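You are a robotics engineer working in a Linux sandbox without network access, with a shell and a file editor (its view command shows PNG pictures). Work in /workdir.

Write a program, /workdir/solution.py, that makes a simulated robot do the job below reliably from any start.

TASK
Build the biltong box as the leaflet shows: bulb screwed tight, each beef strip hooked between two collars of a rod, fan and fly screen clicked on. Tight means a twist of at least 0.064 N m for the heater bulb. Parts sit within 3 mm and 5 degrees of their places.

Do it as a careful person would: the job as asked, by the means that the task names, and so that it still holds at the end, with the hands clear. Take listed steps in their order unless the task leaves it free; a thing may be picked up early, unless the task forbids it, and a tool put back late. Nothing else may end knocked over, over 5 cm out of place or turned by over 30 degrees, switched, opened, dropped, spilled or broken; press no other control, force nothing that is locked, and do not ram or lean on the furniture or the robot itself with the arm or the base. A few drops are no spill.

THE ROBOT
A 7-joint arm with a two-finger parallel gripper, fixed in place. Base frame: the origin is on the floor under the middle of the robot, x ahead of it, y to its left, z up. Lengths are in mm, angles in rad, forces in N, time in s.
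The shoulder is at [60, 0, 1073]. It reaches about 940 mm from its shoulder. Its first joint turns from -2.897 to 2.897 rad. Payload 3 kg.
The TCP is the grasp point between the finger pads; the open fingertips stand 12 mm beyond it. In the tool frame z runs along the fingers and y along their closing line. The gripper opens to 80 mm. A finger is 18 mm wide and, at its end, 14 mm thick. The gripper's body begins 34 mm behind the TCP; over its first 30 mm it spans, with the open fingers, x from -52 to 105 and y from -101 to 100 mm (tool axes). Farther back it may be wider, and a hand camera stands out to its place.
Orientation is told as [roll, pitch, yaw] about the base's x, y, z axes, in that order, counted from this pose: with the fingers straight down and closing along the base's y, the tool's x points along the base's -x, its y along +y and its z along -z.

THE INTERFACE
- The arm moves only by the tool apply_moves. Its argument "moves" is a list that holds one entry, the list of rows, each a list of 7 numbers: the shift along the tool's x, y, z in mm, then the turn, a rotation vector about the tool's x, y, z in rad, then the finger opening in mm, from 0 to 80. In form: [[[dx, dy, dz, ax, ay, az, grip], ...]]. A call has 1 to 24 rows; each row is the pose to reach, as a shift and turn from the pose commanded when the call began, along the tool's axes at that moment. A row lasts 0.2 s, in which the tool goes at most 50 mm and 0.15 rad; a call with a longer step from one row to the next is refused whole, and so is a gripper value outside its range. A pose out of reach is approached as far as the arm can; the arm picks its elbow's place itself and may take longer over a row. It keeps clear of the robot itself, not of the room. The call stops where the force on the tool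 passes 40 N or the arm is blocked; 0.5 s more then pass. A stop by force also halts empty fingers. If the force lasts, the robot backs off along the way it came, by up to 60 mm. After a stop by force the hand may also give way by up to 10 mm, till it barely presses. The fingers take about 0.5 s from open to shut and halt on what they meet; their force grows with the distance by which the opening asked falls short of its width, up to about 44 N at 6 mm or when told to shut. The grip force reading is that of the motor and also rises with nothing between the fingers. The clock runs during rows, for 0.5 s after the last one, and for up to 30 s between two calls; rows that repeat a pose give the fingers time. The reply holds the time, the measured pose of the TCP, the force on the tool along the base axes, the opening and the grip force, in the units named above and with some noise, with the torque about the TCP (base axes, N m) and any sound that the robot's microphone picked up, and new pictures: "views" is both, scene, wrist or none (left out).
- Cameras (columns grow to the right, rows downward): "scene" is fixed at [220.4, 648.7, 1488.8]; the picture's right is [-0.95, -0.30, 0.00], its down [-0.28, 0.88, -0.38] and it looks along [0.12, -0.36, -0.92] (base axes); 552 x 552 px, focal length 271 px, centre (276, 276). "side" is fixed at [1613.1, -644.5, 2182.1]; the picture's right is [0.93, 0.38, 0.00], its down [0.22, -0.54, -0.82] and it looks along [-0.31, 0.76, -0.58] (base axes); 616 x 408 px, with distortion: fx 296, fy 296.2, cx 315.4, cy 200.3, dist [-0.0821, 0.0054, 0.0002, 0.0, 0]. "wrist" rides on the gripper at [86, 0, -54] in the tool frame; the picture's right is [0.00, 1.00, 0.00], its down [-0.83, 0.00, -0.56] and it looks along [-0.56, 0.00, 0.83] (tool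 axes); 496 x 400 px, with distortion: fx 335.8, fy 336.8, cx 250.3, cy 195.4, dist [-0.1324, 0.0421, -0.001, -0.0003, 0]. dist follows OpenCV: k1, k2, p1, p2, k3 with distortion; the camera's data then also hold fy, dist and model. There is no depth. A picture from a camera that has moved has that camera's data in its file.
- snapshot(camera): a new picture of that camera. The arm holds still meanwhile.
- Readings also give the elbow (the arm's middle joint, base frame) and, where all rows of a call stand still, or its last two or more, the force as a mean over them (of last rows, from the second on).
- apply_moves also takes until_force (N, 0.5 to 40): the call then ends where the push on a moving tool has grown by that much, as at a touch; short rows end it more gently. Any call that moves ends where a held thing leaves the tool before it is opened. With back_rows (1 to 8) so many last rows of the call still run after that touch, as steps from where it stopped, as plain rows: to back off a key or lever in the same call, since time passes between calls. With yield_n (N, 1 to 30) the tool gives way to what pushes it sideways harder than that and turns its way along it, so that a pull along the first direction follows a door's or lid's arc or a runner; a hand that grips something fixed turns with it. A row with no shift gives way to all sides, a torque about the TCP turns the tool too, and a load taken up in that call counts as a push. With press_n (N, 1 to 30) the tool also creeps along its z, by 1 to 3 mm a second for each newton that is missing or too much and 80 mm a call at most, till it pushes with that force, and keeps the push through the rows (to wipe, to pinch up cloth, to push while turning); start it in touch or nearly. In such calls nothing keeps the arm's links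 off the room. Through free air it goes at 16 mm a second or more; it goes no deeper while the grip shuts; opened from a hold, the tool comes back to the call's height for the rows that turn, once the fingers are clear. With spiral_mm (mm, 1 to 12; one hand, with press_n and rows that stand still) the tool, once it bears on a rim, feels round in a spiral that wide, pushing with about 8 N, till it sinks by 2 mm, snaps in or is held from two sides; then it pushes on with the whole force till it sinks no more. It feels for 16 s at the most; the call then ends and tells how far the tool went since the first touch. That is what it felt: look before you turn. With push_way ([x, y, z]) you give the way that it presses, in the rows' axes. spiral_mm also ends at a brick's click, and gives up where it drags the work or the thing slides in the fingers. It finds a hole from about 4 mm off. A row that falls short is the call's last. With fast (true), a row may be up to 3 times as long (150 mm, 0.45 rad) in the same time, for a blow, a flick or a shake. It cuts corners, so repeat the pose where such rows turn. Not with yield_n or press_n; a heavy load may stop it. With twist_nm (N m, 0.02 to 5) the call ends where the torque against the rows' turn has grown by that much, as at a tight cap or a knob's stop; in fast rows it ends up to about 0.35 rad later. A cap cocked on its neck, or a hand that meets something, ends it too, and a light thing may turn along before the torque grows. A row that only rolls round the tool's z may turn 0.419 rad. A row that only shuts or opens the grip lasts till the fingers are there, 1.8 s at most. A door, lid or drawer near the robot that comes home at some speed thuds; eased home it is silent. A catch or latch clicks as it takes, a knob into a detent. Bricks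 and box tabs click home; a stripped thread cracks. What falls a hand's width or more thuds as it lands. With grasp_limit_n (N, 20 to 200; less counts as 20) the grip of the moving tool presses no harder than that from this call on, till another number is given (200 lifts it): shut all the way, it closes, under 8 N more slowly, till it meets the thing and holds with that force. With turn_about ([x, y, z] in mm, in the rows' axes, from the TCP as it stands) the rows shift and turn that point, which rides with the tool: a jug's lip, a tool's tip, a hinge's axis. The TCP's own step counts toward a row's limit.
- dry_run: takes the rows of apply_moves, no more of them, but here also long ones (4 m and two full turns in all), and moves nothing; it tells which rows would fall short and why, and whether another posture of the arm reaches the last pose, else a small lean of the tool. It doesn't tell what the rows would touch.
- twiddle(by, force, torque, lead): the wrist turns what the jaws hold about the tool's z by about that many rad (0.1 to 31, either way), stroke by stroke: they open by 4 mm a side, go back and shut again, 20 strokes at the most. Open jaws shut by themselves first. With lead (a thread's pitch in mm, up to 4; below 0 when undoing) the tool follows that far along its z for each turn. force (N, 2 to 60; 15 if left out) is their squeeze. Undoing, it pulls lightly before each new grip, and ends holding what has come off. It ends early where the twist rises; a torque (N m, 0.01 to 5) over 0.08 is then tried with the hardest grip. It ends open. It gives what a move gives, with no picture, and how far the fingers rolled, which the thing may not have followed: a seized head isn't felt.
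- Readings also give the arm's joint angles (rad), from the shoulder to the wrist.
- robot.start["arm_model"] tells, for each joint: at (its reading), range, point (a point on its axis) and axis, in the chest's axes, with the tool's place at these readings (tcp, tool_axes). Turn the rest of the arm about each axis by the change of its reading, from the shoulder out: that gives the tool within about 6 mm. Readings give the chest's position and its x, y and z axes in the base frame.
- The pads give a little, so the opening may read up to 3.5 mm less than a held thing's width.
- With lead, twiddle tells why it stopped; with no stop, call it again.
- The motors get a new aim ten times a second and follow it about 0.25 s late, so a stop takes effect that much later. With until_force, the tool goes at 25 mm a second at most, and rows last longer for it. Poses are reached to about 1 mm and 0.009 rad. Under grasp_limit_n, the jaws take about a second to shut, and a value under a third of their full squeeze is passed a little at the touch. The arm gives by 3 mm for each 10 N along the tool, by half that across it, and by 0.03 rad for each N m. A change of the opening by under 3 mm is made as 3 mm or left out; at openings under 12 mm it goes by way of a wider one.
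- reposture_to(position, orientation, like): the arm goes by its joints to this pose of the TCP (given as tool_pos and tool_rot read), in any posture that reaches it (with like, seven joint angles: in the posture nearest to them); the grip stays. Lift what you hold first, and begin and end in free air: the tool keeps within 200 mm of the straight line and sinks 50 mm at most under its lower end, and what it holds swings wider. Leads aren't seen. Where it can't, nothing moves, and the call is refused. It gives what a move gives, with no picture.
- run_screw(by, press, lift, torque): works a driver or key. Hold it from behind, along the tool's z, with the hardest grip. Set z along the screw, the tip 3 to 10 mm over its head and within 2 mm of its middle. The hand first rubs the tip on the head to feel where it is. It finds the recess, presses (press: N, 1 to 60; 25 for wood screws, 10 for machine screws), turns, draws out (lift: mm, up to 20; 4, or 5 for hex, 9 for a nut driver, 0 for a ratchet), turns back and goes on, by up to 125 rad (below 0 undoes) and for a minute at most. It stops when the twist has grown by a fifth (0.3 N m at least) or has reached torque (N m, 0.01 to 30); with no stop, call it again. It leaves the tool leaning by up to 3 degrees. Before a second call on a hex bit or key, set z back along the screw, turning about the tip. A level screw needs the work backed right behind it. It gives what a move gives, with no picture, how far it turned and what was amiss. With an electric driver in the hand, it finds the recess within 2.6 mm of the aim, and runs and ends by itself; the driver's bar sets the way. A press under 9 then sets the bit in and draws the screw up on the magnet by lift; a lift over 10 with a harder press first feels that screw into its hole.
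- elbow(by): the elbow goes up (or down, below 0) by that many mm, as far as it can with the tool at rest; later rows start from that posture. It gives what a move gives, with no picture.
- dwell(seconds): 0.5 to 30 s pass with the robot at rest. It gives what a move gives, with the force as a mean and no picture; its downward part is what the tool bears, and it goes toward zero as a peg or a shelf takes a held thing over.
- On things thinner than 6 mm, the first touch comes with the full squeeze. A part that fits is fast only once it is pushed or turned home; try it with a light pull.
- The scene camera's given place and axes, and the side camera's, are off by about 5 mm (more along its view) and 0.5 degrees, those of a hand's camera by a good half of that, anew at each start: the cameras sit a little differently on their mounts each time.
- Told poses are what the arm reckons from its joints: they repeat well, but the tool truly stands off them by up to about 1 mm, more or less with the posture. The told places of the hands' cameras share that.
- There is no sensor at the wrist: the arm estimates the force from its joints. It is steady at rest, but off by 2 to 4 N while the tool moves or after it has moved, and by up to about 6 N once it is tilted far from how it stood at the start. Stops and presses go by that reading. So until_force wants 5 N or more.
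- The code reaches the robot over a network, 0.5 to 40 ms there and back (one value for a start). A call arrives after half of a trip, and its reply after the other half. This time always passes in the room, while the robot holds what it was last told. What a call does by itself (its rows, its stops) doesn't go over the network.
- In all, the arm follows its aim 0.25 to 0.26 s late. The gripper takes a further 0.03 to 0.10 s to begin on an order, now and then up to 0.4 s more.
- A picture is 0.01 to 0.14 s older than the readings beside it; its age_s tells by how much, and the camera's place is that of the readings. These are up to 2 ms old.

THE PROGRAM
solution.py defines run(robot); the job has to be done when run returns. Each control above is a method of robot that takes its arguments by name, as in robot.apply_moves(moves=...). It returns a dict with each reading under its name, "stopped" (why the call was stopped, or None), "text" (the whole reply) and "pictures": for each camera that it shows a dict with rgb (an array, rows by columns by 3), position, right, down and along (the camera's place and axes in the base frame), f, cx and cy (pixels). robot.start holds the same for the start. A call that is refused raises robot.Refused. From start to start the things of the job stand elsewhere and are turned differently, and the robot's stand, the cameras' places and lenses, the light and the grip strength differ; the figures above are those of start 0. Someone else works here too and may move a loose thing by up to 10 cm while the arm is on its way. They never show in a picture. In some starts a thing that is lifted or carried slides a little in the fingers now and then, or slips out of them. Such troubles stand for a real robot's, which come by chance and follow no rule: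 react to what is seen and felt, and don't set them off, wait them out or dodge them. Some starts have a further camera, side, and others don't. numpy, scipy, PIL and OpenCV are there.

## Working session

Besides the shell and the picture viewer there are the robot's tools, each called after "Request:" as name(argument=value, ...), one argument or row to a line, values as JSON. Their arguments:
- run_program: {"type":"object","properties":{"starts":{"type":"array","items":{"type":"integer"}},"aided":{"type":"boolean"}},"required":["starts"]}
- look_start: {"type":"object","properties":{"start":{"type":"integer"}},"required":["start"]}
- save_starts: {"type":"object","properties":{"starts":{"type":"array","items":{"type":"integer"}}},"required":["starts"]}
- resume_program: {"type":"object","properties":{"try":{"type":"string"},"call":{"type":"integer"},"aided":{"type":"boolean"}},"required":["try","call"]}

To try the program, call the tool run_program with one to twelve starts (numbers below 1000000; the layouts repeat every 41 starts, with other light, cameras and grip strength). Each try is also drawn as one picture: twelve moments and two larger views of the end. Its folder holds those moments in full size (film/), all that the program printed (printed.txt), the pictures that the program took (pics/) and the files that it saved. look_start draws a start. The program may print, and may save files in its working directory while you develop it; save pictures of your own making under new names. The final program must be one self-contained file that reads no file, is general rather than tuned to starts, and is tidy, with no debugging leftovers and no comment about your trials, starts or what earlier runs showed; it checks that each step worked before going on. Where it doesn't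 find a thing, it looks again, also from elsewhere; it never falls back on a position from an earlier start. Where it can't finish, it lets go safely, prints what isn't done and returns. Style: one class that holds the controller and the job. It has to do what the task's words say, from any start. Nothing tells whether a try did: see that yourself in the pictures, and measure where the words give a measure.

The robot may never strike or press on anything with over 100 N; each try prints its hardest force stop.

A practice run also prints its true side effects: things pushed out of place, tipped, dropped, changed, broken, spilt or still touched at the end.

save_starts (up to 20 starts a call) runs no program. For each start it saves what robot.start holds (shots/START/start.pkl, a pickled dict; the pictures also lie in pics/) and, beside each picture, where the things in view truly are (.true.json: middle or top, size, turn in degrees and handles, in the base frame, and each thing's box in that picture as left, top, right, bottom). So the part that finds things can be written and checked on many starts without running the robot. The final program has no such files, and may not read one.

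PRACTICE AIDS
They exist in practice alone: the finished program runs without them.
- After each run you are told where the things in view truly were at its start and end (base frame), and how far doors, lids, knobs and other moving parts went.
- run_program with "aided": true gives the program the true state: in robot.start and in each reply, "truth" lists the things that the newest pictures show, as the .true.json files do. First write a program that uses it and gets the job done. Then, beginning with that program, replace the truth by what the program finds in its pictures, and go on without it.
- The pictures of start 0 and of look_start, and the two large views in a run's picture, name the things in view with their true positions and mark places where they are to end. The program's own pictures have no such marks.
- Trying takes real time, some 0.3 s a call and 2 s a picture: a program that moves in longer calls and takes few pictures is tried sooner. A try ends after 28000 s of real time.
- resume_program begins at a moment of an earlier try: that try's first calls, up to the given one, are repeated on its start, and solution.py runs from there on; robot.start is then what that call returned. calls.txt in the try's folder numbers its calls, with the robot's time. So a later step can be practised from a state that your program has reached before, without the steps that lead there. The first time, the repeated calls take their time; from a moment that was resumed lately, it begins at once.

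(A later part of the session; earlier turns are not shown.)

```bash
cd /workdir; cat src/00_head.py src/10_geom.py src/20_models.py src/30_arm.py
```

```text
"""Builds the biltong box as its leaflet shows.

Every thing is found by matching a model of its edges to pictures of the wrist camera, which is
calibrated on the box frame first. Lengths are in mm, angles in rad; poses are 4 x 4 matrices.
"""
import contextlib
import itertools
import re
from functools import partial

import cv2
import numpy as np
from scipy import ndimage
from scipy.spatial.transform import Rotation

X, Y, Z = np.eye(3)
DEG = np.pi / 180
FINGERS_DOWN = np.diag([-1.0, 1.0, -1.0])

# The hand camera in the tool frame; the rows are the picture's right, down and along.
CAMERA_AT = np.array([86.5, 0.0, -54.0])
CAMERA_AXES = np.array([[0.0, 1.0, 0.0], [-0.8271, 0.0, -0.5621], [-0.5621, 0.0, 0.8271]])

# The arm: TCP to the wrist along the tool and across it, and the wrist's least and greatest distance from the shoulder.
WRIST_BACK, WRIST_ASIDE, FOLDED, STRETCH = 207.0, 88.0, 212.0, 714.0
# The variances with which it reaches a place and an orientation.
SCATTER = np.diag(np.repeat([0.5, 0.005], 3) ** 2)

# Weights of red, green and blue in which a thing stands out from what lies round it.
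BRIGHT, WHITE, WOOD = (0.3, 0.6, 0.1), (0.0, 0.3, 0.7), (0.7, 0.6, -0.3)
TEAL, SLATE = (-1.0, 0.7, 0.3), (-0.5, 0.0, 1.5)

ROD_HEIGHT = 17.6


class Trouble(Exception):
    """A step did not work out."""


def unit(v):
    return v / np.maximum(np.linalg.norm(v, axis=-1, keepdims=True), 1e-9)


def wrap(angle, period=2 * np.pi):
    return (angle + period / 2) % period - period / 2


def pose(at=(0, 0, 0), turn=(0, 0, 0)):
    """The pose with this place and this rotation vector or matrix."""
    result = np.eye(4)
    result[:3, :3] = turn if np.ndim(turn) == 2 else cv2.Rodrigues(np.array(turn, float))[0]
    result[:3, 3] = at
    return result


def shift(x=0.0, y=0.0, z=0.0):
    return pose((x, y, z))


def spin(axis, angle, about=(0, 0, 0)):
    """A turn about the line through a point."""
    return pose(about) @ pose(turn=np.multiply(axis, angle)) @ pose(np.negative(about))


def hand(at, yaw=0.0):
    """The tool pose with the fingers straight down; the camera looks along yaw."""
    return pose(at, Z * yaw) @ pose(turn=FINGERS_DOWN)


def inverse(p):
    return np.linalg.inv(p)


def carry(p, points):
    return np.asarray(points, float) @ p[:3, :3].T + p[:3, 3]


def rotvec(p):
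    return Rotation.from_matrix(p[:3, :3]).as_rotvec()


def yaw_of(p):
    return np.arctan2(p[1, 0], p[0, 0])


def apart(a, b):
    """The level distance between two poses."""
    return np.linalg.norm(a[:2, 3] - b[:2, 3])


def between(a, b, share):
    step = inverse(a) @ b
    return a @ pose(step[:3, 3] * share, rotvec(step) * share)


def edge(a, b, out, face, sign=0, rim=False, step=5.0, radius=0.0):
    """Samples of a straight edge of a face: place, outward direction, face normal, radius, sign, rim.

    The sign is 1 where the face is brighter than what lies beyond the edge and -1 where it is darker.
    A rim counts only where it is the thing's outline.
    """
    a, b = np.array(a, float), np.array(b, float)
    count = max(2, int(round(np.linalg.norm(b - a) / step)))
    places = a + np.outer((np.arange(count) + 0.5) / count, b - a)
    return np.c_[places, np.tile(np.r_[out, face, radius, sign, rim], (count, 1))]


def block(low, high, sign=0, step=5.0):
    """The outline of a box."""
    middle, half = np.add(low, high) / 2, np.subtract(high, low) / 2
    edges = []
    for (face, out, along), s, t in itertools.product(itertools.permutations((X, Y, Z)), (1, -1), (1, -1)):
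        centre = middle + half * (s * face + t * out)
        edges.append(edge(centre - half * along, centre + half * along, t * out, s * face, sign, True, step))
    return np.vstack(edges)


def ring(centre, radius, sign=0, hole=False, rim=False, face=Z, step=2.5):
    """The outer edge of a disc, or the edge of a hole."""
    count = max(10, int(2 * np.pi * radius / step))
    angles = np.arange(count) * 2 * np.pi / count
    out = np.outer(np.cos(angles), Y) + np.outer(np.sin(angles), np.cross(face, Y))
    return np.c_[np.add(centre, radius * out), -out if hole else out,
                 np.tile(np.r_[face, 0.0, sign, rim], (count, 1))]


def barrel(a, b, radius, sign=0, step=3.0):
    """The two sides that a cylinder shows from wherever it is seen."""
    axis = unit(np.subtract(b, a))
    return np.vstack([edge(a, b, axis, 0 * Z, sign, False, step, side * radius) for side in (1, -1)])


def cylinder(a, b, radius, sign=0):
    """The outline of a cylinder along x or z."""
    axis = unit(np.subtract(b, a))
    ends = np.vstack([ring(b, radius, sign, rim=True, face=axis), ring(a, radius, sign, rim=True, face=-axis)])
    return np.vstack([barrel(a, b, radius, sign), ends, ends[:, [0, 1, 2, 6, 7, 8, 3, 4, 5, 9, 10, 11]]])


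def moved(p, samples):
    turn = p[:3, :3].T
    return np.c_[carry(p, samples[:, :3]), samples[:, 3:6] @ turn, samples[:, 6:9] @ turn, samples[:, 9:]]


def mirrored(*edges, axes=(0, 1)):
    samples = np.vstack(edges)
    for axis in axes:
        samples = np.vstack([samples, moved(np.diag(1.0 - 2 * np.eye(4)[axis]), samples)])
    return samples


def plan_view(samples):
    """The samples of known sign that outline a thing from above."""
    samples = samples.copy()
    lying = (samples[:, 9] != 0) & (samples[:, 5] == 0)
    samples[lying, 3:6] = np.cross(samples[lying, 3:6], Z) * np.sign(samples[lying, 9:10])
    samples[lying, :3] += samples[lying, 3:6] * np.abs(samples[lying, 9:10])
    return samples[(lying | (samples[:, 8] > 0.999)) & (samples[:, 10] != 0)]


def model(*edges, colour=BRIGHT, period=np.pi, solids=()):
    """A thing's edges, those to search by, the turn after which it looks the same, and the boxes that hide edges."""
    edges = np.vstack(edges)
    return dict(edges=edges, key=plan_view(edges), colour=np.array(colour, np.float32), period=period,
                solids=np.array(solids, float).reshape(-1, 2, 3))



def only(samples, test):
    return samples[test(*samples[:, :3].T)]


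def top_face(low, high, sign=1, step=5.0):
    edges = block(low, high, sign, step)
    edges[:, 11] = 0
    return edges[edges[:, 8] == 1]


def frame_model():
    post = [only(block((88, 58, 24), (110, 80, 224), 1, 8),
                 lambda x, y, z: (z > 25) & ((z < 223) | (x > 109) | (y > 79)))]
    for s in (1, -1):
        x, y = 99 + 2.4 * s, 69 + 2.4 * s
        post += [edge((x, 58, 34), (x, 58, 224), -s * X, -Y, 1, step=12),
                 edge((88, y, 34), (88, y, 224), -s * Y, -X, 1, step=12),
                 edge((x, 59, 224), (x, 64, 224), -s * X, Z, 1, step=2),
                 edge((89, y, 224), (94, y, 224), -s * Y, Z, 1, step=2)]
    base = only(block((-110, -80, 4), (110, 80, 24), 1), lambda x, y, z: (z < 24) | (abs(x) < 87) | (abs(y) < 57))
    posts = [np.sort([(88 * s, 58 * t, 0), (110 * s, 80 * t, 224)], axis=0) for s in (1, -1) for t in (1, -1)]
    frame = model(mirrored(*post), base, ring((0, 0, 40), 13.2, 1, rim=True), ring((0, 0, 40), 7, 1, hole=True),
                  solids=posts)
    return dict(frame, key=np.vstack([frame["key"], *(top_face(*box, step=2.5) for box in posts)]))


def bulb_model():
    lower = ring((0, 0, 27.2), 12.5, 1, rim=True, face=-Z)
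    return model(barrel((0, 0, 30), (0, 0, 44), 13.1, 1), ring((0, 0, 46.9), 12.4, 1, rim=True), lower,
                 lower[:, [0, 1, 2, 6, 7, 8, 3, 4, 5, 9, 10, 11]], colour=WHITE, period=0)


def plate_model():
    holes = mirrored(ring((68, 40, 3), 3.7, 1, hole=True))
    return model(block((-83, -53, 0), (83, 53, 3), 1), holes, colour=WHITE,
                 solids=[(-3.3, -21, 3), (3.3, 21, 19)])


def rod_model():
    def part(start, end, radius, sign):
        return (barrel if sign > 0 else cylinder)((start, 0, ROD_HEIGHT), (end, 0, ROD_HEIGHT), radius, sign)

    return model(mirrored(part(0, 15, 5.85, 1), part(17, 31, 3.9, 1), part(38, 47, 3.9, 1), part(54, 101, 3.9, 1),
                          part(33, 35.7, 6.7, -1), part(49, 51.7, 6.7, -1), part(103.5, 111, 6.7, -1), axes=(0,)))


def lid_model():
    return model(block((-110, -80, 8), (110, 80, 18), 1), ring((0, 0, 28), 28.3, -1, rim=True),
                 ring((0, 0, 18), 28.3, -1), solids=[(-18, -18, 18), (18, 18, 28)])


def hook_model():
    profile = np.array([(0, y, z) for y, z in ((-8.6, 127), (-8.6, 121.3), (-5.6, 121.3), (-5.6, 125.7), (0, 129.7),
                                               (5.6, 125.7), (5.6, 110), (-1.5, 102), (-1.5, 97), (1.5, 97),
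                                               (1.5, 99.5), (8.8, 108.5), (8.8, 127))])
    sides = []
    for (a, b), face in itertools.product(zip(profile, profile[1:]), (X, -X)):
        out = unit(np.cross(b - a, X))
        sides += [edge(a + 3 * face, b + 3 * face, out, face, 1, True, 1.5),
                  edge(a + 3 * face, b + 3 * face, face, out, 1, True, 1.5)]
    return model(block((-3, -7, 132.7), (3, 7, 148), 1, 2), *sides, colour=WHITE, period=2 * np.pi,
                 solids=[(-3, -7, 130), (3, 7, 148), (-3, 5.6, 108), (3, 8.8, 130)])


def is_beef(rgb):
    return rgb[..., 0] - rgb[..., 1] > 0.42 * (rgb[..., 0] + rgb[..., 1] + 10)


def strip_model():
    """A hook with its beef strip."""
    hook = hook_model()
    meat = only(block((-11, -3.5, 29), (11, 3.5, 104), -1, 2), lambda x, y, z: (abs(z - 66) < 30) | (z < 30) & (abs(x) < 7))
    return dict(hook, edges=np.vstack([hook["edges"], meat]))


def stand_model():
    upright, base = ((113, -11.7, 11), (122, 11.7, 132.7)), ((-122, -39.7, 0), (122, 39.7, 11))
    end = [only(block(*upright, 0, 4), lambda x, y, z: (z > 40) & (z < 132)), top_face(*upright, step=2),
           only(top_face(*base, step=2), lambda x, y, z: (x == 122) & (abs(y) > 12))]
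    return model(only(top_face(*base, step=9), lambda x, y, z: abs(x) < 122), mirrored(*end, axes=(0,)),
                 barrel((-110, 0, 125), (110, 0, 125), 4, 0, 16), colour=WOOD,
                 solids=[upright, ((-122, -11.7, 11), (-113, 11.7, 132.7))])


def panel_model(kind):
    if kind == "end":
        teeth = [block((start, -2, 211), (end, 2, 212), 1, 3) for start, end in ((7, 29), (43, 64.5))]
        sides = [edge((x, y, 176), (x, y, 207), way * X, y / 2 * Y, 0, True, 4)
                 for x, way in ((4.5, -1), (31.5, 1), (40.5, -1)) for y in (2, -2)]
        outline = only(block((-64.5, -2, 12), (64.5, 2, 212)), lambda x, y, z: (z > 50) & (z < 211))
        return model(mirrored(only(np.vstack(teeth), lambda x, y, z: z == 212), *sides, axes=(0,)), outline)
    outline = only(block((-94.5, -2, 12), (94.5, 2, 212), 1), lambda x, y, z: (z > 20) & ((z < 205) | (abs(x) < 89)))
    return model(outline, colour=WHITE)


def rack_model(panels):
    """The rack with these panels in it."""
    bars = [((-50, y + start, 10), (50, y + end, 41)) for y in (-60, -20, 20, 60) for start, end in ((-12, -2.6), (2.6, 12))]
    key = np.vstack([top_face((-75, -85, 0), (75, 85, 10.4)), *(top_face(*bar) for bar in bars)])
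    edges, solids = [key], bars
    for kind, slot, _ in panels:
        edges.append(moved(shift(y=slot) @ spin(X, 0.014), panel_model(kind)["edges"]))
        if kind != "clear":
            solids.append(carry(shift(y=slot), BULK[kind][0]) - [0 * Z, 36 * Z * (kind == "end")])
            key = only(key, lambda x, y, z: (y < slot + 50 * (z < 12)) | (z > 50))
        if kind == "white":
            sides = [edge((94.5, slot - 2, z), (94.5, slot - 1, z), X, Z, 1, step=0.2) for z in (110, 145, 180, 205)]
            key = np.vstack([key, mirrored(*sides, edge((0, slot, 212), (90, slot, 212), Y, Z, 1), axes=(0,))])
    return dict(model(*edges, period=2 * np.pi, solids=solids), key=key)


def rack_bulk(panels):
    boxes = [((-75, -85, 0), (75, 85, 12)), ((-50, -72, 0), (50, 72, 41))]
    return boxes + [carry(shift(y=slot), BULK[kind][0]) + [-6 * Y, 6 * Y] for kind, slot, _ in panels]


SHAPES = dict(
    frame=frame_model(), bulb=bulb_model(), plate=plate_model(), rod=rod_model(), lid=lid_model(),
    hook=hook_model(), strip=strip_model(), stand=stand_model(), end=panel_model("end"), white=panel_model("white"),
    clear=panel_model("clear"),
    fan=model(cylinder(0 * Z, 29.5 * Z, 24.1, 1), ring(29.5 * Z, 20.9, 1, hole=True), colour=SLATE, period=0),
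    screen=model(cylinder(0 * Z, 13 * Z, 27.2, 1), colour=TEAL, period=0))

# The share of a thing's edges that must be seen for it to count as found.
ENOUGH = dict(frame=0.48, bulb=0.75, plate=0.65, rod=0.65, lid=0.6, hook=0.6, stand=0.45, end=0.55, white=0.55,
              clear=0.4, fan=0.6, screen=0.68, rack=0.35, strip=0.47)

# The steps by which the edges of a thing nearly repeat.
PITCHES = dict(rod=16 * X, rack=40 * Y)

# The share that must be seen once it is built in.
SEATED = dict(bulb=0.6, plate=0.55, end=0.4, white=0.45, clear=0.4, rod=0.5, hook=0.35, lid=0.45, fan=0.5, screen=0.5)

# The room that things take up, as boxes (low corner, high corner) in their own frames.
BULK = dict(
    frame=[((-110, -83, 0), (110, 80, 24)), *SHAPES["frame"]["solids"]],
    stand=[((-122, -40, 0), (122, 40, 12)), ((-122, -7, 118), (122, 7, 132)), *SHAPES["stand"]["solids"],
           ((-106, -10, 28), (106, 10, 148))],
    cradle=[((-111, -50, 0), (111, 50, 25))], holder=[((-22, -22, 0), (22, 22, 17))],
    bulb=[((-13, -13, 0), (13, 13, 48))], plate=[((-83, -53, 0), (83, 53, 3)), ((-4, -21, 0), (4, 21, 19))],
    lid=[((-110, -80, 0), (110, 80, 18)), ((-28, -28, 0), (28, 28, 28))],
    fan=[((-24, -24, 0), (24, 24, 30))], screen=[((-27, -27, 0), (27, 27, 13))],
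    end=[((-64.5, -2, 12), (64.5, 2, 212))], white=[((-94.5, -2, 12), (94.5, 2, 212))],
    clear=[((-94.5, -2, 12), (94.5, 2, 212))], rod=[((-111, -7, 11), (111, 7, 24))],
    **dict.fromkeys(("hook", "strip"), [((-3, -10, 100), (3, 10, 148)), ((-13, -6, 28), (13, 6, 105))]))

# The things that the camera sees well enough in the fingers to tell whether they have slid.
WATCHED = ("bulb", "plate", "rod", "hook", "lid", "fan", "screen")


def skin(low, high, step=14.0):
    """Points all over the surface of a box."""
    axes = [np.linspace(a, b, int((b - a) / step) + 2) for a, b in zip(low, high)]
    grid = np.stack(np.meshgrid(*axes), axis=-1).reshape(-1, 3)
    return grid[np.any((grid == low) | (grid == high), axis=1)]


# The hand and its neck, without the fingers, in the tool frame, and the wrist's housing with its axis along z.
HAND = np.vstack([skin((-20, -102, -64), (20, 102, -34)), skin((-32, -102, -126), (32, 102, -64)),
                  skin((-53, -35, -160), (-32, 35, -58)), skin((32, -46, -160), (46, 46, -90)),
                  skin((46, -46, -100), (108, 46, -44)), skin((46, -30, -160), (90, 30, -100)),
                  *(ring(-back * Z, 46, step=14)[:, :3] for back in range(175, 266, 15))])
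HOUSING = np.vstack([ring(along * Z, 50 if along < 120 else 38, step=14)[:, :3] for along in range(-56, 131, 15)])

# The height from which a thing is let down to its seat, where that is far.
ENTRIES = dict(end=205, white=205, clear=205, hook=130)
HOLDERS = dict(bulb="holder", rod="cradle", hook="stand", end="rack", white="rack", clear="rack")
< truncated lines 336-343 >
... for y in (36, 0, -36) for x in (42.3, -42.3)]
PLATE_SEAT = shift(z=74.5)
VENT_HEIGHTS = dict(fan=18.0, screen=38.0)
BULB_SEATS = [pose(27.7 * Z, Z * side * np.pi / 2) for side in (1, -1)]

# The way by which a hook comes off its bar, in its own frame.
UNHOOK = [shift(z=11.5), shift(y=15, z=11.5), shift(y=15, z=30)]


def either_way(seat):
    return [seat, seat @ spin(Z, np.pi)]


def round_grasps(height, most_lean=24):
    return [(0.6 * abs(lean), hand((height + 0.08 * abs(lean)) * Z, yaw * DEG) @ spin(Y, lean * DEG))
            for yaw in range(0, 360, 20) for lean in range(-most_lean, most_lean + 1, 8)]


def panel_grasps(kind):
    """Grasps along a panel's top edge, upright or leaning along it, with their costs; the best is deep and in the middle."""
    offsets = (0, 18, 52) if kind == "end" else (0, 35, 66, 82)
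    spots = [(0, 194), *((offset, 203) for offset in offsets)]
    return [(0.25 * offset + 0.5 * lean + 0.4 * (height - 194),
             pose((side * offset, 0, height), Y * side * lean * DEG) @ hand(0 * Z, yaw))
            for (offset, height), lean, side, yaw in itertools.product(spots, range(0, 49, 8), (1, -1), (0, np.pi))
            if (side > 0 or offset or lean) and (lean <= 32 or offset == offsets[-1])]


def strip_grasps(height, leans, sides, offsets):
    """Grasps across a fallen strip at this height, the hand leaning from its top by these angles to these sides."""
    return [(0.2 * lean + 10 * (side % 180 != 90) + 2 * (back - 4),
             pose(height * Z, Z * side * DEG) @ spin(Y, lean * DEG) @ hand((aside, 0, back), yaw))
            for lean, side, yaw, (aside, back) in itertools.product(leans, sides, (0, np.pi), offsets)]


TAB_GRASPS = strip_grasps(141, range(0, 65, 8), range(0, 360, 90), [(0, 4), (4, 4), (0, 8)])
MEAT_GRASPS = {height: strip_grasps(height, (30, 38, 46, 60, 75, 90, 105, 120), range(0, 360, 30), [(0, 4), (0, 8)])
               for height in (66, 88, 42)}
STRIP_POINTS = skin((-8, -4, 28), (8, 4, 148))

GRASPS = dict(
    post=[(0.0, hand((x, y, 213), yaw)) for x in (99, -99) for y in (69, -69) for yaw in (np.pi / 2, -np.pi / 2)],
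    bulb=round_grasps(47), fan=round_grasps(25), screen=round_grasps(14),
    lid=[(0.0, hand(31.5 * Z, flat * DEG)) for flat in range(15, 360, 30)],
    end=panel_grasps("end"), white=panel_grasps("white"), clear=panel_grasps("clear"),
    plate=[(0.4 * abs(lean) + 0.3 * abs(offset), hand((0, offset, 17.5 + 0.08 * abs(lean)), yaw) @ spin(Y, lean * DEG))
           for offset in (0, 10, -10) for lean in range(-32, 33, 8) for yaw in (np.pi / 2, -np.pi / 2)],
    rod=[(0.3 * abs(roll) + 0.2 * abs(offset) + 0.6 * abs(lean),
          pose((offset, 0, ROD_HEIGHT), X * roll * DEG) @ hand(5 * Z, yaw) @ spin(Y, lean * DEG))
         for offset, lean, roll, yaw in itertools.product((0, 42, -42), range(-24, 25, 12), range(-24, 25, 6), (0, np.pi))
         if roll ** 2 + lean ** 2 < 750],
    hook=[(0.6 * abs(lean), hand((147 + 0.06 * abs(lean)) * Z, yaw) @ spin(Y, lean * DEG))
          for yaw in (0, np.pi) for lean in range(-24, 25, 8)])

# The opening with which the fingers come to a thing, and the thing's least and greatest width.
JAWS = dict(post=(40, 22, 22), bulb=(44, 26, 26), plate=(22, 8, 8), end=(18, 6, 4), white=(18, 6, 4), clear=(18, 6, 4),
            rod=(20, 7.8, 13.4), hook=(24, 6, 14), strip=(36, 6, 28), lid=(72, 55.7, 56.6), fan=(66, 48.2, 48.2), screen=(72, 53.6, 53.6))

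# The squeeze for things that the hardest grip would spoil.
SQUEEZES = dict(bulb=20, hook=25, strip=20)

# The strain at a thing's seat beyond which it is rather put down and taken anew.
REGRASP = 22.0

class BiltongBox:
    """The controller and the job."""

    def __init__(self, robot):
        self.robot = robot
        self.reply = robot.start
        self.grip = 80.0
        self.resync()
        arm, chest = robot.start["arm_model"], np.array(robot.start["chest position"])
        self.joint_zero, self.joint_range = np.array(arm["at"]), np.array(arm["range"])
        self.joint_points, self.joint_axes = arm["point"] + chest, unit(np.array(arm["axis"]))
        self.tool_zero = pose(arm["tcp"] + chest, np.transpose(arm["tool_axes"]))
        self.shoulder = self.joint_points[1]
        self.table = 740.0
        self.camera_fix = np.zeros(6)
        self.ceiling = 250.0
        self.place, self.shapes, self.bulk = {}, dict(SHAPES), dict(BULK)
        self.panels = list(PANELS)
        self.stock_rack(self.panels)
        self.load, self.held = None, np.eye(4)
        self.origin = self.goal = self.fallen = None
        self.barred = []
        self.spare_rods, self.homes, self.left = [], {}, {}
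        self.handles = [("post", np.eye(4))]
        self.pegs = [shift(x=37 * k - 92.5) for k in range(len(STRIP_SEATS))]
        self.snaps = 0

    # ------------------------------------------------------------------ the arm

    @property
    def tool(self):
        turn = Rotation.from_euler("xyz", self.reply["tool_rot"]).as_matrix()
        return pose(self.reply["tool_pos"], turn @ FINGERS_DOWN)

    @property
    def force(self):
        return np.array(self.reply["contact_force"])

    def azimuth(self, point):
        return np.arctan2(*(point[:3] - self.shoulder)[1::-1])

    def stretch(self, tools):
        """How far the wrist is from the shoulder at these tool poses."""
        tools = np.asarray(tools)
        along = tools[..., :3, 2]
        wrist = tools[..., :3, 3] - WRIST_BACK * along - self.shoulder
        height = np.sum(wrist * along, axis=-1)
        return np.hypot(height, np.sqrt(np.sum(wrist ** 2, axis=-1) - height ** 2) - WRIST_ASIDE)

    def twist(self, tool):
        """The hand's turn from the arm's plane, and its lean as a rotation vector."""
        axis = np.cross(-Z, tool[:3, 2])
        lean = unit(axis) * np.arctan2(np.linalg.norm(axis), -tool[2, 2])
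        upright = pose(turn=-lean) @ tool @ pose(turn=FINGERS_DOWN)
        return wrap(yaw_of(upright) - self.azimuth(tool[:3, 3]) - 45 * DEG) + 45 * DEG, lean

    def links(self, joints):
        """A point on each joint's axis, the axes and the tool's pose at these joint angles."""
        chain, points, axes = np.eye(4), [], []
        for point, axis, angle in zip(self.joint_points, self.joint_axes, joints - self.joint_zero):
            points.append(carry(chain, point))
            axes.append(chain[:3, :3] @ axis)
            chain = chain @ spin(axis, angle, point)
        return np.array(points), np.array(axes), chain @ self.tool_zero

    def joints_for(self, tool, joints=None):
        """Joint angles that reach a pose, near the given ones or else with the elbow up; or None."""
        if joints is None:
            joints = [self.azimuth(tool[:3, 3]), 0.3, 0.0, 1.6, 0.0, 1.2, -self.twist(tool)[0]]
        low, high = self.joint_range[:, 0] + 0.12, self.joint_range[:, 1] - 0.12
        low[3] = 0.55
        for _ in range(60):
            points, axes, now = self.links(np.array(joints))
            miss = np.r_[tool[:3, 3] - now[:3, 3], 200 * rotvec(tool @ inverse(now))]
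            if np.linalg.norm(miss) < 0.5:
                return np.array(joints)
            slope = np.c_[np.cross(axes, now[:3, 3] - points), 200 * axes].T
            change = slope.T @ np.linalg.solve(slope @ slope.T + 50 * np.eye(6), miss)
            joints = np.clip(joints + change * min(1.0, 0.3 / np.abs(change).max()), low, high)
        return None

    def reaches(self, *tools):
        return all(FOLDED <= self.stretch(t) <= STRETCH and abs(self.azimuth(t[:3, 3])) < 100 * DEG
                   and self.joints_for(t) is not None for t in tools)

    def line(self, start, end, step=45.0, turn=0.13):
        way = inverse(start) @ end
        count = int(max(np.linalg.norm(way[:3, 3]) / step, np.linalg.norm(rotvec(way)) / turn)) + 1
        return [between(start, end, (i + 1) / count) for i in range(count)]

    def resync(self):
        """Takes the measured pose for the commanded one."""
        self.aim, self.doubt = self.tool, 4 * SCATTER

    def track(self, aim):
        """Follows the commanded pose, which the arm does not tell, with a Kalman filter on the measured one."""
        lever = np.eye(6)
        lever[:3, 3:] = np.cross(np.eye(3), (aim - self.aim)[:3, 3]).T
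        self.aim, self.doubt = aim, lever @ self.doubt @ lever.T + SCATTER * np.repeat([0.1, 0.005], 3)
        if np.linalg.norm(self.force) < 5 and not self.reply["stopped"]:
            gain = self.doubt @ np.linalg.inv(self.doubt + SCATTER)
            change = gain @ np.r_[(self.tool - aim)[:3, 3], rotvec(self.tool @ inverse(aim))]
            self.aim = pose(change[:3]) @ spin(change[3:], 1.0, aim[:3, 3]) @ aim
            self.doubt = self.doubt - gain @ self.doubt

    def move(self, *tools, step=45.0, **options):
        """Goes in straight lines through these poses. False if the arm stopped before the last."""
        path = [self.aim]
        for tool in tools:
            path += self.line(path[-1], tool, step)
        for first in range(1, len(path), 21):
            batch = [self.aim] + self.line(self.aim, path[first], 49.0, 0.145) + path[first + 1:first + 21]
            steps = [inverse(self.aim) @ tool for tool in batch[1:]]
            rows = [[*map(float, np.r_[s[:3, 3], rotvec(s)]), float(self.grip)] for s in steps]
            self.reply = self.robot.apply_moves(moves=[rows], **options)
            self.note_reply()
            self.snaps += bool(re.search(r"heard:.*(snap|click)", self.reply["text"]))
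            if self.load and ("left the tool" in (self.reply["stopped"] or "")
                              or self.reply["opening"] < JAWS[self.load][1] - 4):
                self.resync()
                raise Trouble(f"the {self.unload()} slipped out of the fingers")
            touch = re.search(r"row (\d+): the force on the tool changed", self.reply["stopped"] or "")
            if touch:
                start, end = batch[int(touch[1]) - 1:int(touch[1]) + 1]
                way = (end - start)[:3, 3]
                self.track(between(start, end, np.clip((self.tool - start)[:3, 3] @ way / (way @ way + 1e-6), -1, 2)))
                return False
            miss = inverse(self.tool) @ batch[-1]
            give = 6 + 0.4 * np.linalg.norm(self.force)
            if self.reply["stopped"] or np.linalg.norm(miss[:3, 3]) > give or np.linalg.norm(rotvec(miss)) > 0.1:
                self.resync()
                self.barred.append(carry(self.tool, -WRIST_BACK * Z))
                return False
            self.track(batch[-1])
        return True

    def go(self, *tools, **options):
        if not self.move(*tools, **options):
            raise Trouble(f"the arm was held up: {self.reply['stopped'] or 'it fell short'}")

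    def feel(self, tool, force=10.0, step=10.0):
        """Goes slowly to a pose. False if it touched something on the way."""
        return self.move(tool, step=step, until_force=force)

    def jaws(self, opening, **options):
        """Opens or shuts the fingers and tells the opening reached."""
        self.grip = opening
        self.move(self.aim, self.aim, **options)
        return self.reply["opening"]

    def arc(self, start, end):
        """Poses from one to the other round the robot's stand, the hand turning as its joint allows."""
        ends = []
        for tool in (start, end):
            twist, lean = self.twist(tool)
            ends.append(np.r_[np.linalg.norm(tool[:2, 3] - self.shoulder[:2]), self.azimuth(tool[:3, 3]),
                              tool[2, 3], twist, lean])
        way = ends[1] - ends[0]
        length = np.linalg.norm([way[0], way[1] * max(ends[0][0], ends[1][0]), way[2]])
        count = int(max(length / 45, (abs(way[1] + way[3]) + np.linalg.norm(way[4:])) / 0.13)) + 1
        path = []
        for share in (np.arange(count) + 1) / count:
            radius, azimuth, height, twist, *lean = ends[0] + way * share
            at = [*(self.shoulder[:2] + radius * np.array([np.cos(azimuth), np.sin(azimuth)])), height]
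            path.append(pose(at, lean) @ hand(0 * Z, azimuth + twist))
        return path

    def within_reach(self, tool):
        """The pose, moved toward the robot or away from it as far as the arm needs."""
        inward = unit((self.shoulder - tool[:3, 3]) * [1, 1, 0])
        for _ in range(200):
            stretch = self.stretch(tool)
            if FOLDED <= stretch <= STRETCH:
                break
            tool = pose(2 * inward * np.sign(stretch - FOLDED)) @ tool
        return tool

    def raised(self, tool):
        """The pose, lifted till the hand and its load are above everything on the table."""
        points = [HAND[::5], [(0, -54, 12), (0, 54, 12)]]
        points += [carry(self.held, skin(*box, 500)) for box in self.bulk.get(self.load, [])]
        lowest = carry(tool, np.vstack(points))[:, 2].min()
        return self.within_reach(shift(z=max(0.0, self.table + self.ceiling - lowest)) @ tool)

    def reposture(self, tool, joints):
        """Goes by the joints to a pose, in the posture nearest to these angles."""
        turn = Rotation.from_matrix(tool[:3, :3] @ FINGERS_DOWN).as_euler("xyz")
        with contextlib.suppress(self.robot.Refused):
            self.reply = self.robot.reposture_to(position=tool[:3, 3].tolist(), orientation=turn.tolist(),
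                                                 like=joints.tolist())
            self.resync()

    def right_elbow(self, slack):
        """Brings the elbow to where clearance() expects it, with the tool at rest. False if it is there already."""
        joints = self.joints_for(self.aim)
        if joints is None:
            return False
        now, wanted = (self.links(np.array(angles))[0][3] for angles in (self.reply["joint angles"], joints))
        if np.linalg.norm(now - wanted) < slack:
            return False
        self.trace("ELBOW", np.linalg.norm(now - wanted))
        self.reposture(self.aim, joints)
        return True

    def travel(self, tool):
        """Rises till it is clear of everything, crosses over and comes down."""
        up, over = self.raised(self.aim), self.raised(tool)
        if not self.move(*map(self.within_reach, self.line(self.aim, up) + [self.raised(p) for p in self.arc(up, over)])):
            high = self.hover(over, 60)
            joints = self.joints_for(high)
            if self.reply["stopped"] or joints is None or self.raised(self.aim)[2, 3] > self.aim[2, 3] + 15:
                raise Trouble(f"the arm was held up: {self.reply['stopped'] or 'it fell short'}")
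            self.trace("SWING", over)
            self.move(self.hover(self.aim, 60))
            self.reposture(high, joints)
            self.go(over)
        low = tool[2, 3] < over[2, 3] - 60
        if self.right_elbow(10 if low else 30) or not np.allclose(over, tool):
            self.go(*map(self.within_reach, self.line(over, tool)[:-1]), tool, step=15)
```

```bash
cd /workdir; sed -n 165,182p src/20_models.py; cat src/40_eye.py src/45_room.py
```

```text
HOUSING = np.vstack([ring(along * Z, 50 if along < 120 else 38, step=14)[:, :3] for along in range(-56, 131, 15)])

# The height from which a thing is let down to its seat, where that is far.
ENTRIES = dict(end=205, white=205, clear=205, hook=130)
HOLDERS = dict(bulb="holder", rod="cradle", hook="stand", end="rack", white="rack", clear="rack")

# Each panel's kind, its slot in the rack and its side of the frame; where the rods and the strips go.
PANELS = [("end", -60, pose((99, 0, 12), Z * np.pi / 2)), ("end", -20, pose((-99, 0, 12), Z * np.pi / 2)),
          ("white", 60, shift(0, 69, 12)), ("clear", 20, shift(0, -69, 12))]
NEAR_SLOT = -60
SAG = spin(X, -0.02, 12 * Z)
ROD_SEATS = [shift(0, y, 191.7 - ROD_HEIGHT) for y in (36, 0, -36)]
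STRIP_SEATS = [pose((x, y, 66.6), Z * np.pi) for y in (36, 0, -36) for x in (42.3, -42.3)]
PLATE_SEAT = shift(z=74.5)
VENT_HEIGHTS = dict(fan=18.0, screen=38.0)
BULB_SEATS = [pose(27.7 * Z, Z * side * np.pi / 2) for side in (1, -1)]

# The way by which a hook comes off its bar, in its own frame.
    # ------------------------------------------------------------------ the camera

    def picture(self):
        """Takes a picture with the hand camera; the fingers and what they hold are masked out."""
        self.move(self.aim, self.aim)
        view = self.view_of(self.robot.snapshot(camera="wrist")["pictures"]["wrist"], self.reply["opening"])
        if self.load in WATCHED:
            self.measure_load(view)
        for low, high in self.bulk.get(self.load, []):
            self.blind(view, carry(view["tool"] @ self.held, skin(np.subtract(low, 1.5), np.add(high, 1.5), 25)))
        return view

    def measure_load(self, view):
        """Notes how the held thing has slid in the fingers, if the picture clearly shows that it has."""
        shape = dict(self.shapes[self.load], edges=self.shapes[self.load]["edges"] * (np.arange(12) != 10))

        def match(held, free, reach):
            where, share = self.fit(shape, view["tool"] @ held, [view], free, reach, pivot=inverse(held))
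            held = inverse(view["tool"]) @ where
            return share - 0.015 * np.linalg.norm((held @ inverse(self.held))[:3, 3]), held

        kept = match(self.held, (0.3, 0.5, 0.3, 0, 0.006, 0), 3)[0]
        share, held = max((match(self.held @ shift(z=-drop), (1.5, 0.5, 1.5, 0, 0.05, 0), 6) for drop in range(-2, 15, 2)),
                          key=lambda pair: pair[0])
        self.trace("held", self.load, kept, share, *(held @ inverse(self.held))[[2, 0], 3])
        if share > max(0.34, kept + 0.12):
            self.held = held

    def view_of(self, shot, opening):
        left, _, right = np.linalg.svd(np.array([shot["right"], shot["down"], shot["along"]]).T)
        view = dict(rgb=shot["rgb"].astype(np.float32), told=pose(shot["position"], left @ right),
                    focal=np.array([shot["f"], shot.get("fy", shot["f"])]),
                    centre=np.array([shot["cx"], shot["cy"]]), dist=np.array(shot.get("dist", np.zeros(5))))
        view["tool"] = view["told"] @ inverse(pose(CAMERA_AT, CAMERA_AXES.T))
        view["free"] = np.ones(view["rgb"].shape[:2], np.uint8)
        for side in (1, -1):
            corners = [(x, side * (opening / 2 + y), z) for x in (-13, 13)
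                       for y, z in ((-3, 15), (17, 15), (-3, -16), (34, -16))]
            self.blind(view, carry(view["tool"], corners))
        return view

    def blind(self, view, corners):
        """Marks what a convex body with these corners hides in a picture."""
        pixels = self.project(view, corners, np.zeros(6), everywhere=True)
        cv2.fillConvexPoly(view["free"], cv2.convexHull(np.clip(pixels, -3000, 3000).astype(np.int32)), 0)

    def eye(self, view, fix=None):
        fix = self.camera_fix if fix is None else fix
        return view["told"] @ pose(fix[:3], fix[3:] / 300)

    def project(self, view, points, fix=None, everywhere=False):
        """The pixels of these points; those far outside the picture come out as NaN."""
        local = carry(inverse(self.eye(view, fix)), points)
        flat = local[..., :2] / np.maximum(local[..., 2:], 1.0)
        square = np.sum(flat ** 2, axis=-1, keepdims=True)
        if not everywhere:
            flat = np.where(square < 1.4, flat, np.nan)
        k1, k2, p1, p2 = view["dist"][:4]
        square = np.minimum(square, 1.4)
        x, y = flat[..., :1], flat[..., 1:]
        skew = np.concatenate([2 * p1 * x * y + p2 * (square + 2 * x * x),
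                               2 * p2 * x * y + p1 * (square + 2 * y * y)], axis=-1)
        return (flat * (1 + k1 * square + k2 * square ** 2) + skew) * view["focal"] + view["centre"]

    def sample(self, image, pixels, mode=cv2.INTER_LINEAR):
        grid = np.nan_to_num(pixels, nan=-9.0).astype(np.float32)
        flat = grid if grid.ndim == 3 else grid.reshape(1, -1, 2)
        values = cv2.remap(image, flat, None, mode, borderMode=cv2.BORDER_CONSTANT, borderValue=0)
        return values.reshape(grid.shape[:-1] + image.shape[2:])

    def viewpoint(self, target, distance, heading, slope):
        """A reachable tool pose from which the camera looks at a point, down by about that slope."""
        level = np.array([np.cos(heading), np.sin(heading), 0.0])
        at = target - distance * (np.cos(slope) * level - np.sin(slope) * Z)
        radial = unit((target - self.shoulder) * [1, 1, 0])
        sense = -1.0 if np.linalg.norm(target[:2] - self.shoulder[:2]) > 480 else 1.0
        past = spin(X, -20 * DEG * (self.load == "plate"))
        for _ in range(40):
            along = unit(target - at)
            down = unit(np.cross(along, np.cross(Z, level)))
            tool = pose(at, np.c_[np.cross(down, along), down, along]) @ past @ inverse(pose(CAMERA_AT, CAMERA_AXES.T))
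            if self.raised(tool)[2, 3] > tool[2, 3]:
                at = at + 10 * Z
            elif self.reaches(tool):
                return tool
            else:
                at = at + 12 * sense * radial
        return None

    def look(self, target, distance, heading, slope=60 * DEG):
        """A list with one picture of a point, or an empty one if no such view can be reached."""
        tool = self.viewpoint(np.array(target, float), distance, heading, slope)
        if tool is None:
            return []
        self.travel(tool)
        return [self.picture()]

    # ------------------------------------------------------------------ matching models to pictures

    def visible_edges(self, shape, where, view):
        """The model's samples that a picture shows: places and outward steps in its frame, and signs."""
        edges = shape["edges"]
        eye = carry(inverse(where), self.eye(view)[:3, 3])
        points, out, faces, radius, signs = edges[:, :3], edges[:, 3:6], edges[:, 6:9], edges[:, 9:10], edges[:, 10]
        sight = unit(eye - points)
        aside = unit(np.cross(out, sight))
        along = np.where(radius != 0, out, np.cross(faces, out))
        out = np.where(radius != 0, aside * np.sign(radius), out)
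        points = points + aside * radius
        seen = (radius[:, 0] != 0) | (np.sum(faces * sight, axis=1) > 0.08)
        seen &= (edges[:, 11] == 0) | (np.sum(out * sight, axis=1) < 0.02)
        seen &= np.abs(np.sum(along * sight, axis=1)) < 0.97
        with np.errstate(divide="ignore", invalid="ignore"):
            for low, high in shape["solids"]:
                near, far = (low + 0.3 - points) / sight, (high - 0.3 - points) / sight
                enter, leave = np.minimum(near, far).max(axis=1), np.maximum(near, far).min(axis=1)
                seen &= ~((enter < leave) & (leave > 0))
        pixels = self.project(view, carry(where, points))
        size = np.array(view["free"].shape[::-1])
        seen &= np.all((pixels > 4) & (pixels < size - 5), axis=1)
        seen &= self.sample(view["free"], pixels, cv2.INTER_NEAREST) > 0
        return points[seen], out[seen], along[seen], signs[seen]

    def match_edges(self, shape, where, view, reach):
        """For each visible sample the nearest clear edge in the picture, within reach pixels."""
        points, out, along, signs = self.visible_edges(shape, where, view)
        if len(points) == 0:
            return None
        pixels, ahead, beyond = (self.project(view, carry(where, points + d)) for d in (0, 0.1 * along, 0.1 * out))
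        tangent = unit(ahead - pixels)
        normal = tangent[:, ::-1] * [1, -1]
        normal *= np.sign(np.sum(normal * (beyond - pixels), axis=1, keepdims=True))
        offsets = np.arange(-np.ceil(reach) - 1.5, np.ceil(reach) + 1.6, 0.5)
        line = pixels[:, None] + offsets[:, None] * normal[:, None]
        profile = sum(self.sample(view["rgb"], line + s * tangent[:, None], cv2.INTER_CUBIC) for s in (-1, 0, 1)) / 3
        level = (profile[:, :-3] + profile[:, 3:]).mean(axis=2) / 2
        drop = (profile[:, :-3] + profile[:, 1:-2] - profile[:, 2:-1] - profile[:, 3:]) / 2
        offsets = offsets[:-3] + 0.75
        strength = np.where(signs[:, None] == 0, np.sqrt(np.mean(drop ** 2, axis=2)),
                            signs[:, None] * (drop @ shape["colour"]))
        before, peak, after = strength[:, :-2], strength[:, 1:-1], strength[:, 2:]
        contrast = peak / (level[:, 1:-1] + 40)
        worth = np.where((peak >= before) & (peak > after) & (contrast > 0.045), np.sqrt(np.abs(contrast)), 0)
        worth = worth * np.exp(-0.5 * (offsets[1:-1] / reach) ** 2)
        rows, best = np.arange(len(points)), worth.argmax(axis=1)
        before, peak, after = before[rows, best], peak[rows, best], after[rows, best]
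        offset = offsets[1:-1][best] + 0.25 * (before - after) / np.minimum(before - 2 * peak + after, -1e-6)
        weight = np.where(worth[rows, best] > 0, np.minimum(contrast[rows, best] / 0.2, 1.0), 0.0)
        offset = np.where(weight > 0, offset, 0.0)
        scale = view["focal"][0] / np.linalg.norm(carry(where, points) - view["told"][:3, 3], axis=1)
        return dict(view=view, points=points, normal=normal, weight=weight, slack=np.maximum(0.9, 0.7 * scale),
                    goal=np.sum(pixels * normal, axis=1) + offset)

    def fit(self, shape, where, views, free=(30, 30, 0.5, 0, 0, 0.5), reach=6.0, calibrate=False, pivot=np.eye(4)):
        """Moves a model onto its edges in the pictures.

        free tells how far it may be expected to shift along and turn about the axes of the pivot,
        a frame of its own.
        Returns its pose and the share of its visible edges that were found.
        """
        spread = np.r_[free, np.array([2.0, 2.0, 3.0, 2.0, 2.0, 2.0]) * calibrate]
        active = np.flatnonzero(spread)
        state = np.zeros(12)

        def posed(s):
            return where @ pivot @ pose(s[:3], s[3:6]) @ inverse(pivot)

        def misses(s, matches):
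            p, fix = posed(s), self.camera_fix + s[6:]
            return np.nan_to_num(np.concatenate([
                np.sum(self.project(m["view"], carry(p, m["points"]), fix) * m["normal"], axis=1) - m["goal"]
                for m in matches]), nan=99.0)

        for width in np.r_[np.geomspace(reach, 1.5, 5), 1.5]:
            matches = [m for m in (self.match_edges(shape, posed(state), view, width) for view in views) if m]
            if not matches:
                return where, 0.0
            trust = np.concatenate([m["weight"] for m in matches])
            for _ in range(2):
                miss = misses(state, matches)
                slope = np.array([(misses(state + 1e-3 * spread * np.eye(12)[i], matches) - miss) / 1e-3
                                  for i in active]).T
                weight = trust / (1 + (miss / (0.35 * width)) ** 2) ** 2
                prior = np.r_[state[:6], self.camera_fix][active] / spread[active]
                state[active] -= spread[active] * np.linalg.solve(
                    slope.T * weight @ slope + np.eye(len(active)), slope.T @ (weight * miss) + prior)
                self.camera_fix = self.camera_fix + state[6:]
                state[6:] = 0
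        found = (np.abs(misses(state, matches)) < np.concatenate([m["slack"] for m in matches])) & (trust > 0)
        return posed(state), found.sum() / max(len(found), min(120, 0.2 * len(shape["edges"])))

    def candidates(self, shape, views, centre, radius, cell):
        """The poses round a point, and at its height, at which the model's key edges match best."""
        edges = shape["key"]
        border = int(np.abs(np.hypot(edges[:, 0], edges[:, 1])).max() / cell) + 2
        size = 2 * int(radius / cell) + 1
        axis = (np.arange(size + 2 * border) - size // 2 - border) * cell
        floor = np.stack(np.meshgrid(axis + centre[0], axis + centre[1], [centre[2]]), axis=-1)[:, :, 0]
        layers = []
        for height in np.unique(edges[:, 2]):
            field, cover = np.zeros(floor.shape[:2] + (2,), np.float32), np.zeros(floor.shape[:2], np.float32)
            for view in views:
                pixels = self.project(view, floor + height * Z)
                seen = cv2.erode(self.sample(view["free"], pixels, cv2.INTER_NEAREST), np.ones((5, 5), np.uint8))
                flat = cv2.GaussianBlur(self.sample(view["rgb"] @ shape["colour"], pixels), (0, 0), 0.6)
                rise = np.dstack([cv2.Sobel(flat, cv2.CV_32F, 1, 0), cv2.Sobel(flat, cv2.CV_32F, 0, 1)])
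                field += rise * (seen / (np.linalg.norm(rise, axis=2) + 60))[..., None]
                cover += seen
            field = cv2.GaussianBlur(field / (cover + 0.3)[..., None], (0, 0), 0.7)
            layer = edges[edges[:, 2] == height]
            layers.append((field[..., 0].copy(), field[..., 1].copy(), layer[::len(edges) // 150 + 1]))
        best, best_yaw = np.full((size, size), -np.inf, np.float32), np.zeros((size, size))
        for angle in np.arange(0, shape["period"] + 1e-6, 1.5 / border):
            turn, score = pose(turn=Z * angle), np.zeros((size, size), np.float32)
            for rise_x, rise_y, layer in layers:
                cells = np.round(carry(turn, layer[:, :3])[:, :2] / cell).astype(int) + border
                for (i, j), (u, v, _) in zip(cells, -layer[:, 10:11] * carry(turn, layer[:, 3:6])):
                    score = cv2.scaleAdd(rise_x[j:j + size, i:i + size], u, score)
                    score = cv2.scaleAdd(rise_y[j:j + size, i:i + size], v, score)
            best_yaw[score > best] = angle
            best = np.maximum(best, score)
        found = []
        for _ in range(8):
            j, i = np.unravel_index(best.argmax(), best.shape)
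            found.append(pose(floor[j + border, i + border], Z * best_yaw[j, i]))
            cv2.circle(best, (int(i), int(j)), 5, -1e9, -1)
        return found


    # ------------------------------------------------------------------ keeping clear

    def gap(self, points, without=()):
        """How near these points come to the things on the table, up to 30 mm."""
        least, points = 30.0, points[points[:, 2] < self.table + self.ceiling + 10]
        for name in self.place.keys() - set(without):
            boxes, local = np.array(self.bulk[name]), (points - self.place[name][:3, 3]) @ self.place[name][:3, :3]
            for axis in range(3):
                low, high = boxes[:, 0, axis].min() - 30, boxes[:, 1, axis].max() + 30
                local = local[(local[:, axis] > low) & (local[:, axis] < high)]
            if len(local):
                beyond = np.maximum(boxes[:, :1] - local, local - boxes[:, 1:])
                gaps = np.linalg.norm(np.maximum(beyond, 0), axis=2) + np.minimum(beyond.max(axis=2), 0)
                least = min(least, gaps.min())
        return least

    def clearance(self, tool, opening, without=()):
        """How far the hand and the wrist stay from other things at a pose; little where the wrist may flip over."""
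        fingers = [(x, side * (opening / 2 + y), z) for x in (-9.5, 9.5) for side in (1, -1)
                   for y, z in ((0, 12), (14, 12), (15, 0), (16, -10), (20, -17), (24, -24), (28, -30))]
        body = carry(tool, HAND)
        room = min(self.gap(body), body[:, 2].min() - self.table, self.gap(carry(tool, fingers), without))
        if room < 0 or carry(tool, -WRIST_BACK * Z)[2] - 160 * np.hypot(*tool[:2, 2]) > self.table + 310:
            return room
        joints = self.joints_for(tool)
        if joints is None:
            return -np.inf
        points, axes, _ = self.links(joints)
        housing = carry(pose(points[5], np.c_[axes[4], np.cross(axes[5], axes[4]), axes[5]]), HOUSING)
        outer = housing[::3][(housing[::3] - points[5]) @ axes[5] > 40]
        wrist = np.vstack([housing, *(outer - back * axes[4] for back in (40, 80, 120))])
        flipping = max(2.0, 20 - 100 * max(-0.25 - joints[5], abs(joints[4]) - 1.9))
        return min(room, 0.8 * (self.gap(wrist) - 5), wrist[:, 2].min() - self.table - 10, flipping)

    def strain(self, tool, opening, without=(), rise=0.0):
        """How cramped and twisted the arm is at a pose; inf where it won't do or can't rise from there."""
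        stretches = self.stretch([tool + shift(z=height) - np.eye(4) for height in (0, rise, 50, 100, 150, 200)])
        if stretches[:2].max() > STRETCH or stretches.min() < FOLDED:
            return np.inf
        twist = self.twist(tool)[0]
        room = self.clearance(tool, opening, without) if -2.25 < twist < 3.82 else 0.0
        if room <= 1:
            return np.inf
        return max(0.0, 20 - room) ** 2 / 12 + 1.5 * abs(twist) + 12 * (not -1.9 < twist < 3.4) + self.trespass(tool)

    def cheapest(self, options, strain):
        """Of the (cost, pose) options the one with the least sum of cost and strain, and that sum."""
        least, best = np.inf, None
        for cost, option in sorted(options, key=lambda pair: pair[0]):
            if cost < least and cost + (extra := strain(option)) < least:
                least, best = cost + extra, option
        return least, best

    def best_grasp(self, name, where, grasps, opening, without=()):
        return self.cheapest(grasps, lambda g: self.strain(where @ g, opening, (name, HOLDERS.get(name), *without), 33))

    def best_seat(self, name, seats, grasp, opening):
        frame = self.place["frame"]
        return self.cheapest([(0.0, seat) for seat in seats],
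                             lambda seat: self.strain(frame @ seat @ grasp, opening, (), ENTRIES.get(name, 0)))

    def seated(self, name, seats, opening):
        """A thing's grasps with the strain at its seat added to their costs; held off its middle, it could tip there."""
        return [(cost + 0.02 * grasp[0, 3] ** 2 + self.best_seat(name, seats, grasp, opening)[0], grasp)
                for cost, grasp in GRASPS[name]]

    def choose(self, name, where, grasps, opening, without=()):
        cost, grasp = self.best_grasp(name, where, grasps, opening, without)
        if grasp is None:
            raise Trouble(f"there is no room to take hold of the {name}")
        self.trace("chose", name, cost, grasp)
        return grasp

    def footprint(self, name, *poses):
        """Points on the foot of a thing at these poses."""
        foot = np.vstack([skin(low, (*high[:2], min(high[2], 30))) for low, high in self.bulk[name] if low[2] < 30])
        return np.vstack([carry(where, foot) for where in poses])

    def span(self, name, where):
        """How near to the robot and how far from it the foot of a thing is at a pose."""
        corners = carry(where, skin(*self.bulk[name][0], 40))
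        distances = np.linalg.norm(corners[:, :2] - self.shoulder[:2], axis=1)
        return distances.min(), distances.max()

    def beyond_things(self, point, *more):
        """How far a point lies outside the ring through the middles of the things and these further points."""
        corners = [where[:2, 3] for where in self.place.values()] + [other[:2] for other in more]
        return -cv2.pointPolygonTest(cv2.convexHull(np.float32(corners)), tuple(map(float, point[:2])), True)

    def trespass(self, tool):
        """How far the wrist comes to where the arm was held up, or low beyond the parts, where tall things may stand."""
        wrist = carry(tool, -WRIST_BACK * Z)
        if any(np.linalg.norm(wrist - point) < 70 for point in self.barred):
            return 40.0
        if wrist[2] > self.table + 350:
            return 0.0
        left = unit(np.cross(Z, wrist - self.shoulder))
        return max(0.0, *(self.beyond_things(wrist + aside * left, self.shoulder) - 135 for aside in (130, -60)))

    def disturbed(self, name):
        """Whether a thing was last seen away from where the arm left it."""
        return name in self.left and apart(self.place[name], self.left[name]) > 20

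    def plan_shove(self, name, trouble, through=(), turns=range(-24, 25, 4)):
        """The least trouble that a thing gives near where it was found, and its pose for that; None if it may stay.

        What someone has moved is taken back to its former place only if it is of no use near the new one.
        """
        start, foot, without = self.place[name], self.footprint(name, np.eye(4)), (name, "rod", *through)
        homes = self.homes.setdefault(name, [start])
        if self.disturbed(name):
            homes.insert(0, start)
        self.left[name] = start
        margin = min(4.0, self.gap(carry(start, foot), without)) - 0.1
        limit = max(690.0, *(self.span(name, home)[1] + 15 for home in homes))

        def cost(goal):
            self.place[name] = goal
            way = (carry(between(start, goal, share), foot) for share in (1.0, 0.6, 0.3))
            if goal is not start and (self.span(name, goal)[1] > limit
                                      or any(self.gap(points, without) < margin for points in way)):
                return np.inf
            return trouble(goal)

        options, steps = [(0.0, start)], np.linspace(-42, 42, 9 if name in ("frame", "rack") else 5)
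        for home, x, y, turn in itertools.product(homes, [0.0] if name == "cradle" else steps, steps, turns):
            goal = home @ pose((x, y, 0), Z * turn * DEG)
            if np.hypot(x, y) <= 42:
                effort = 12 + 0.3 * apart(goal, start) + 0.4 * abs(yaw_of(inverse(start) @ goal)) / DEG
                options.append((effort + 100 * (apart(goal, homes[0]) > 45 > apart(start, homes[0])), goal))
        least, best = self.cheapest(options, cost)
        self.place[name] = start
        self.trace("shove", name, least, None if best is None else inverse(start) @ best)
        return least, None if best is start else best

    def drag(self, name, goal):
        """Slides a holder to a pose by the part of it that is in the fingers."""
        handle = inverse(self.place[name]) @ self.aim
        try:
            self.move(*(where @ handle for where in self.line(self.place[name], goal, 4.0, 0.02)), until_force=25)
        finally:
            self.st("shoved")
            self.place[name] = self.left[name] = self.aim @ inverse(handle)

    def shove(self, name, goal, part, where):
        """Slides a thing over the table to a pose, by a part that is where."""
        start, opening = self.place[name], JAWS[part][0]
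        self.place[name] = goal
        grasps = [(cost + self.strain(goal @ inverse(start) @ where @ grasp, opening, (name,)), grasp)
                  for cost, grasp in GRASPS[part]]
        self.place[name] = start
        handle = where @ self.choose(part, where, grasps, opening, (name,))
        self.grip = opening
        self.travel(self.hover(handle, 135 if part == "plate" else 33))
        if self.feel(handle, 12):
            self.jaws(0, grasp_limit_n=200)
            self.drag(name, goal)
            self.jaws(opening)
        self.go(self.within_reach(self.aim @ shift(z=-45)), step=15)
```

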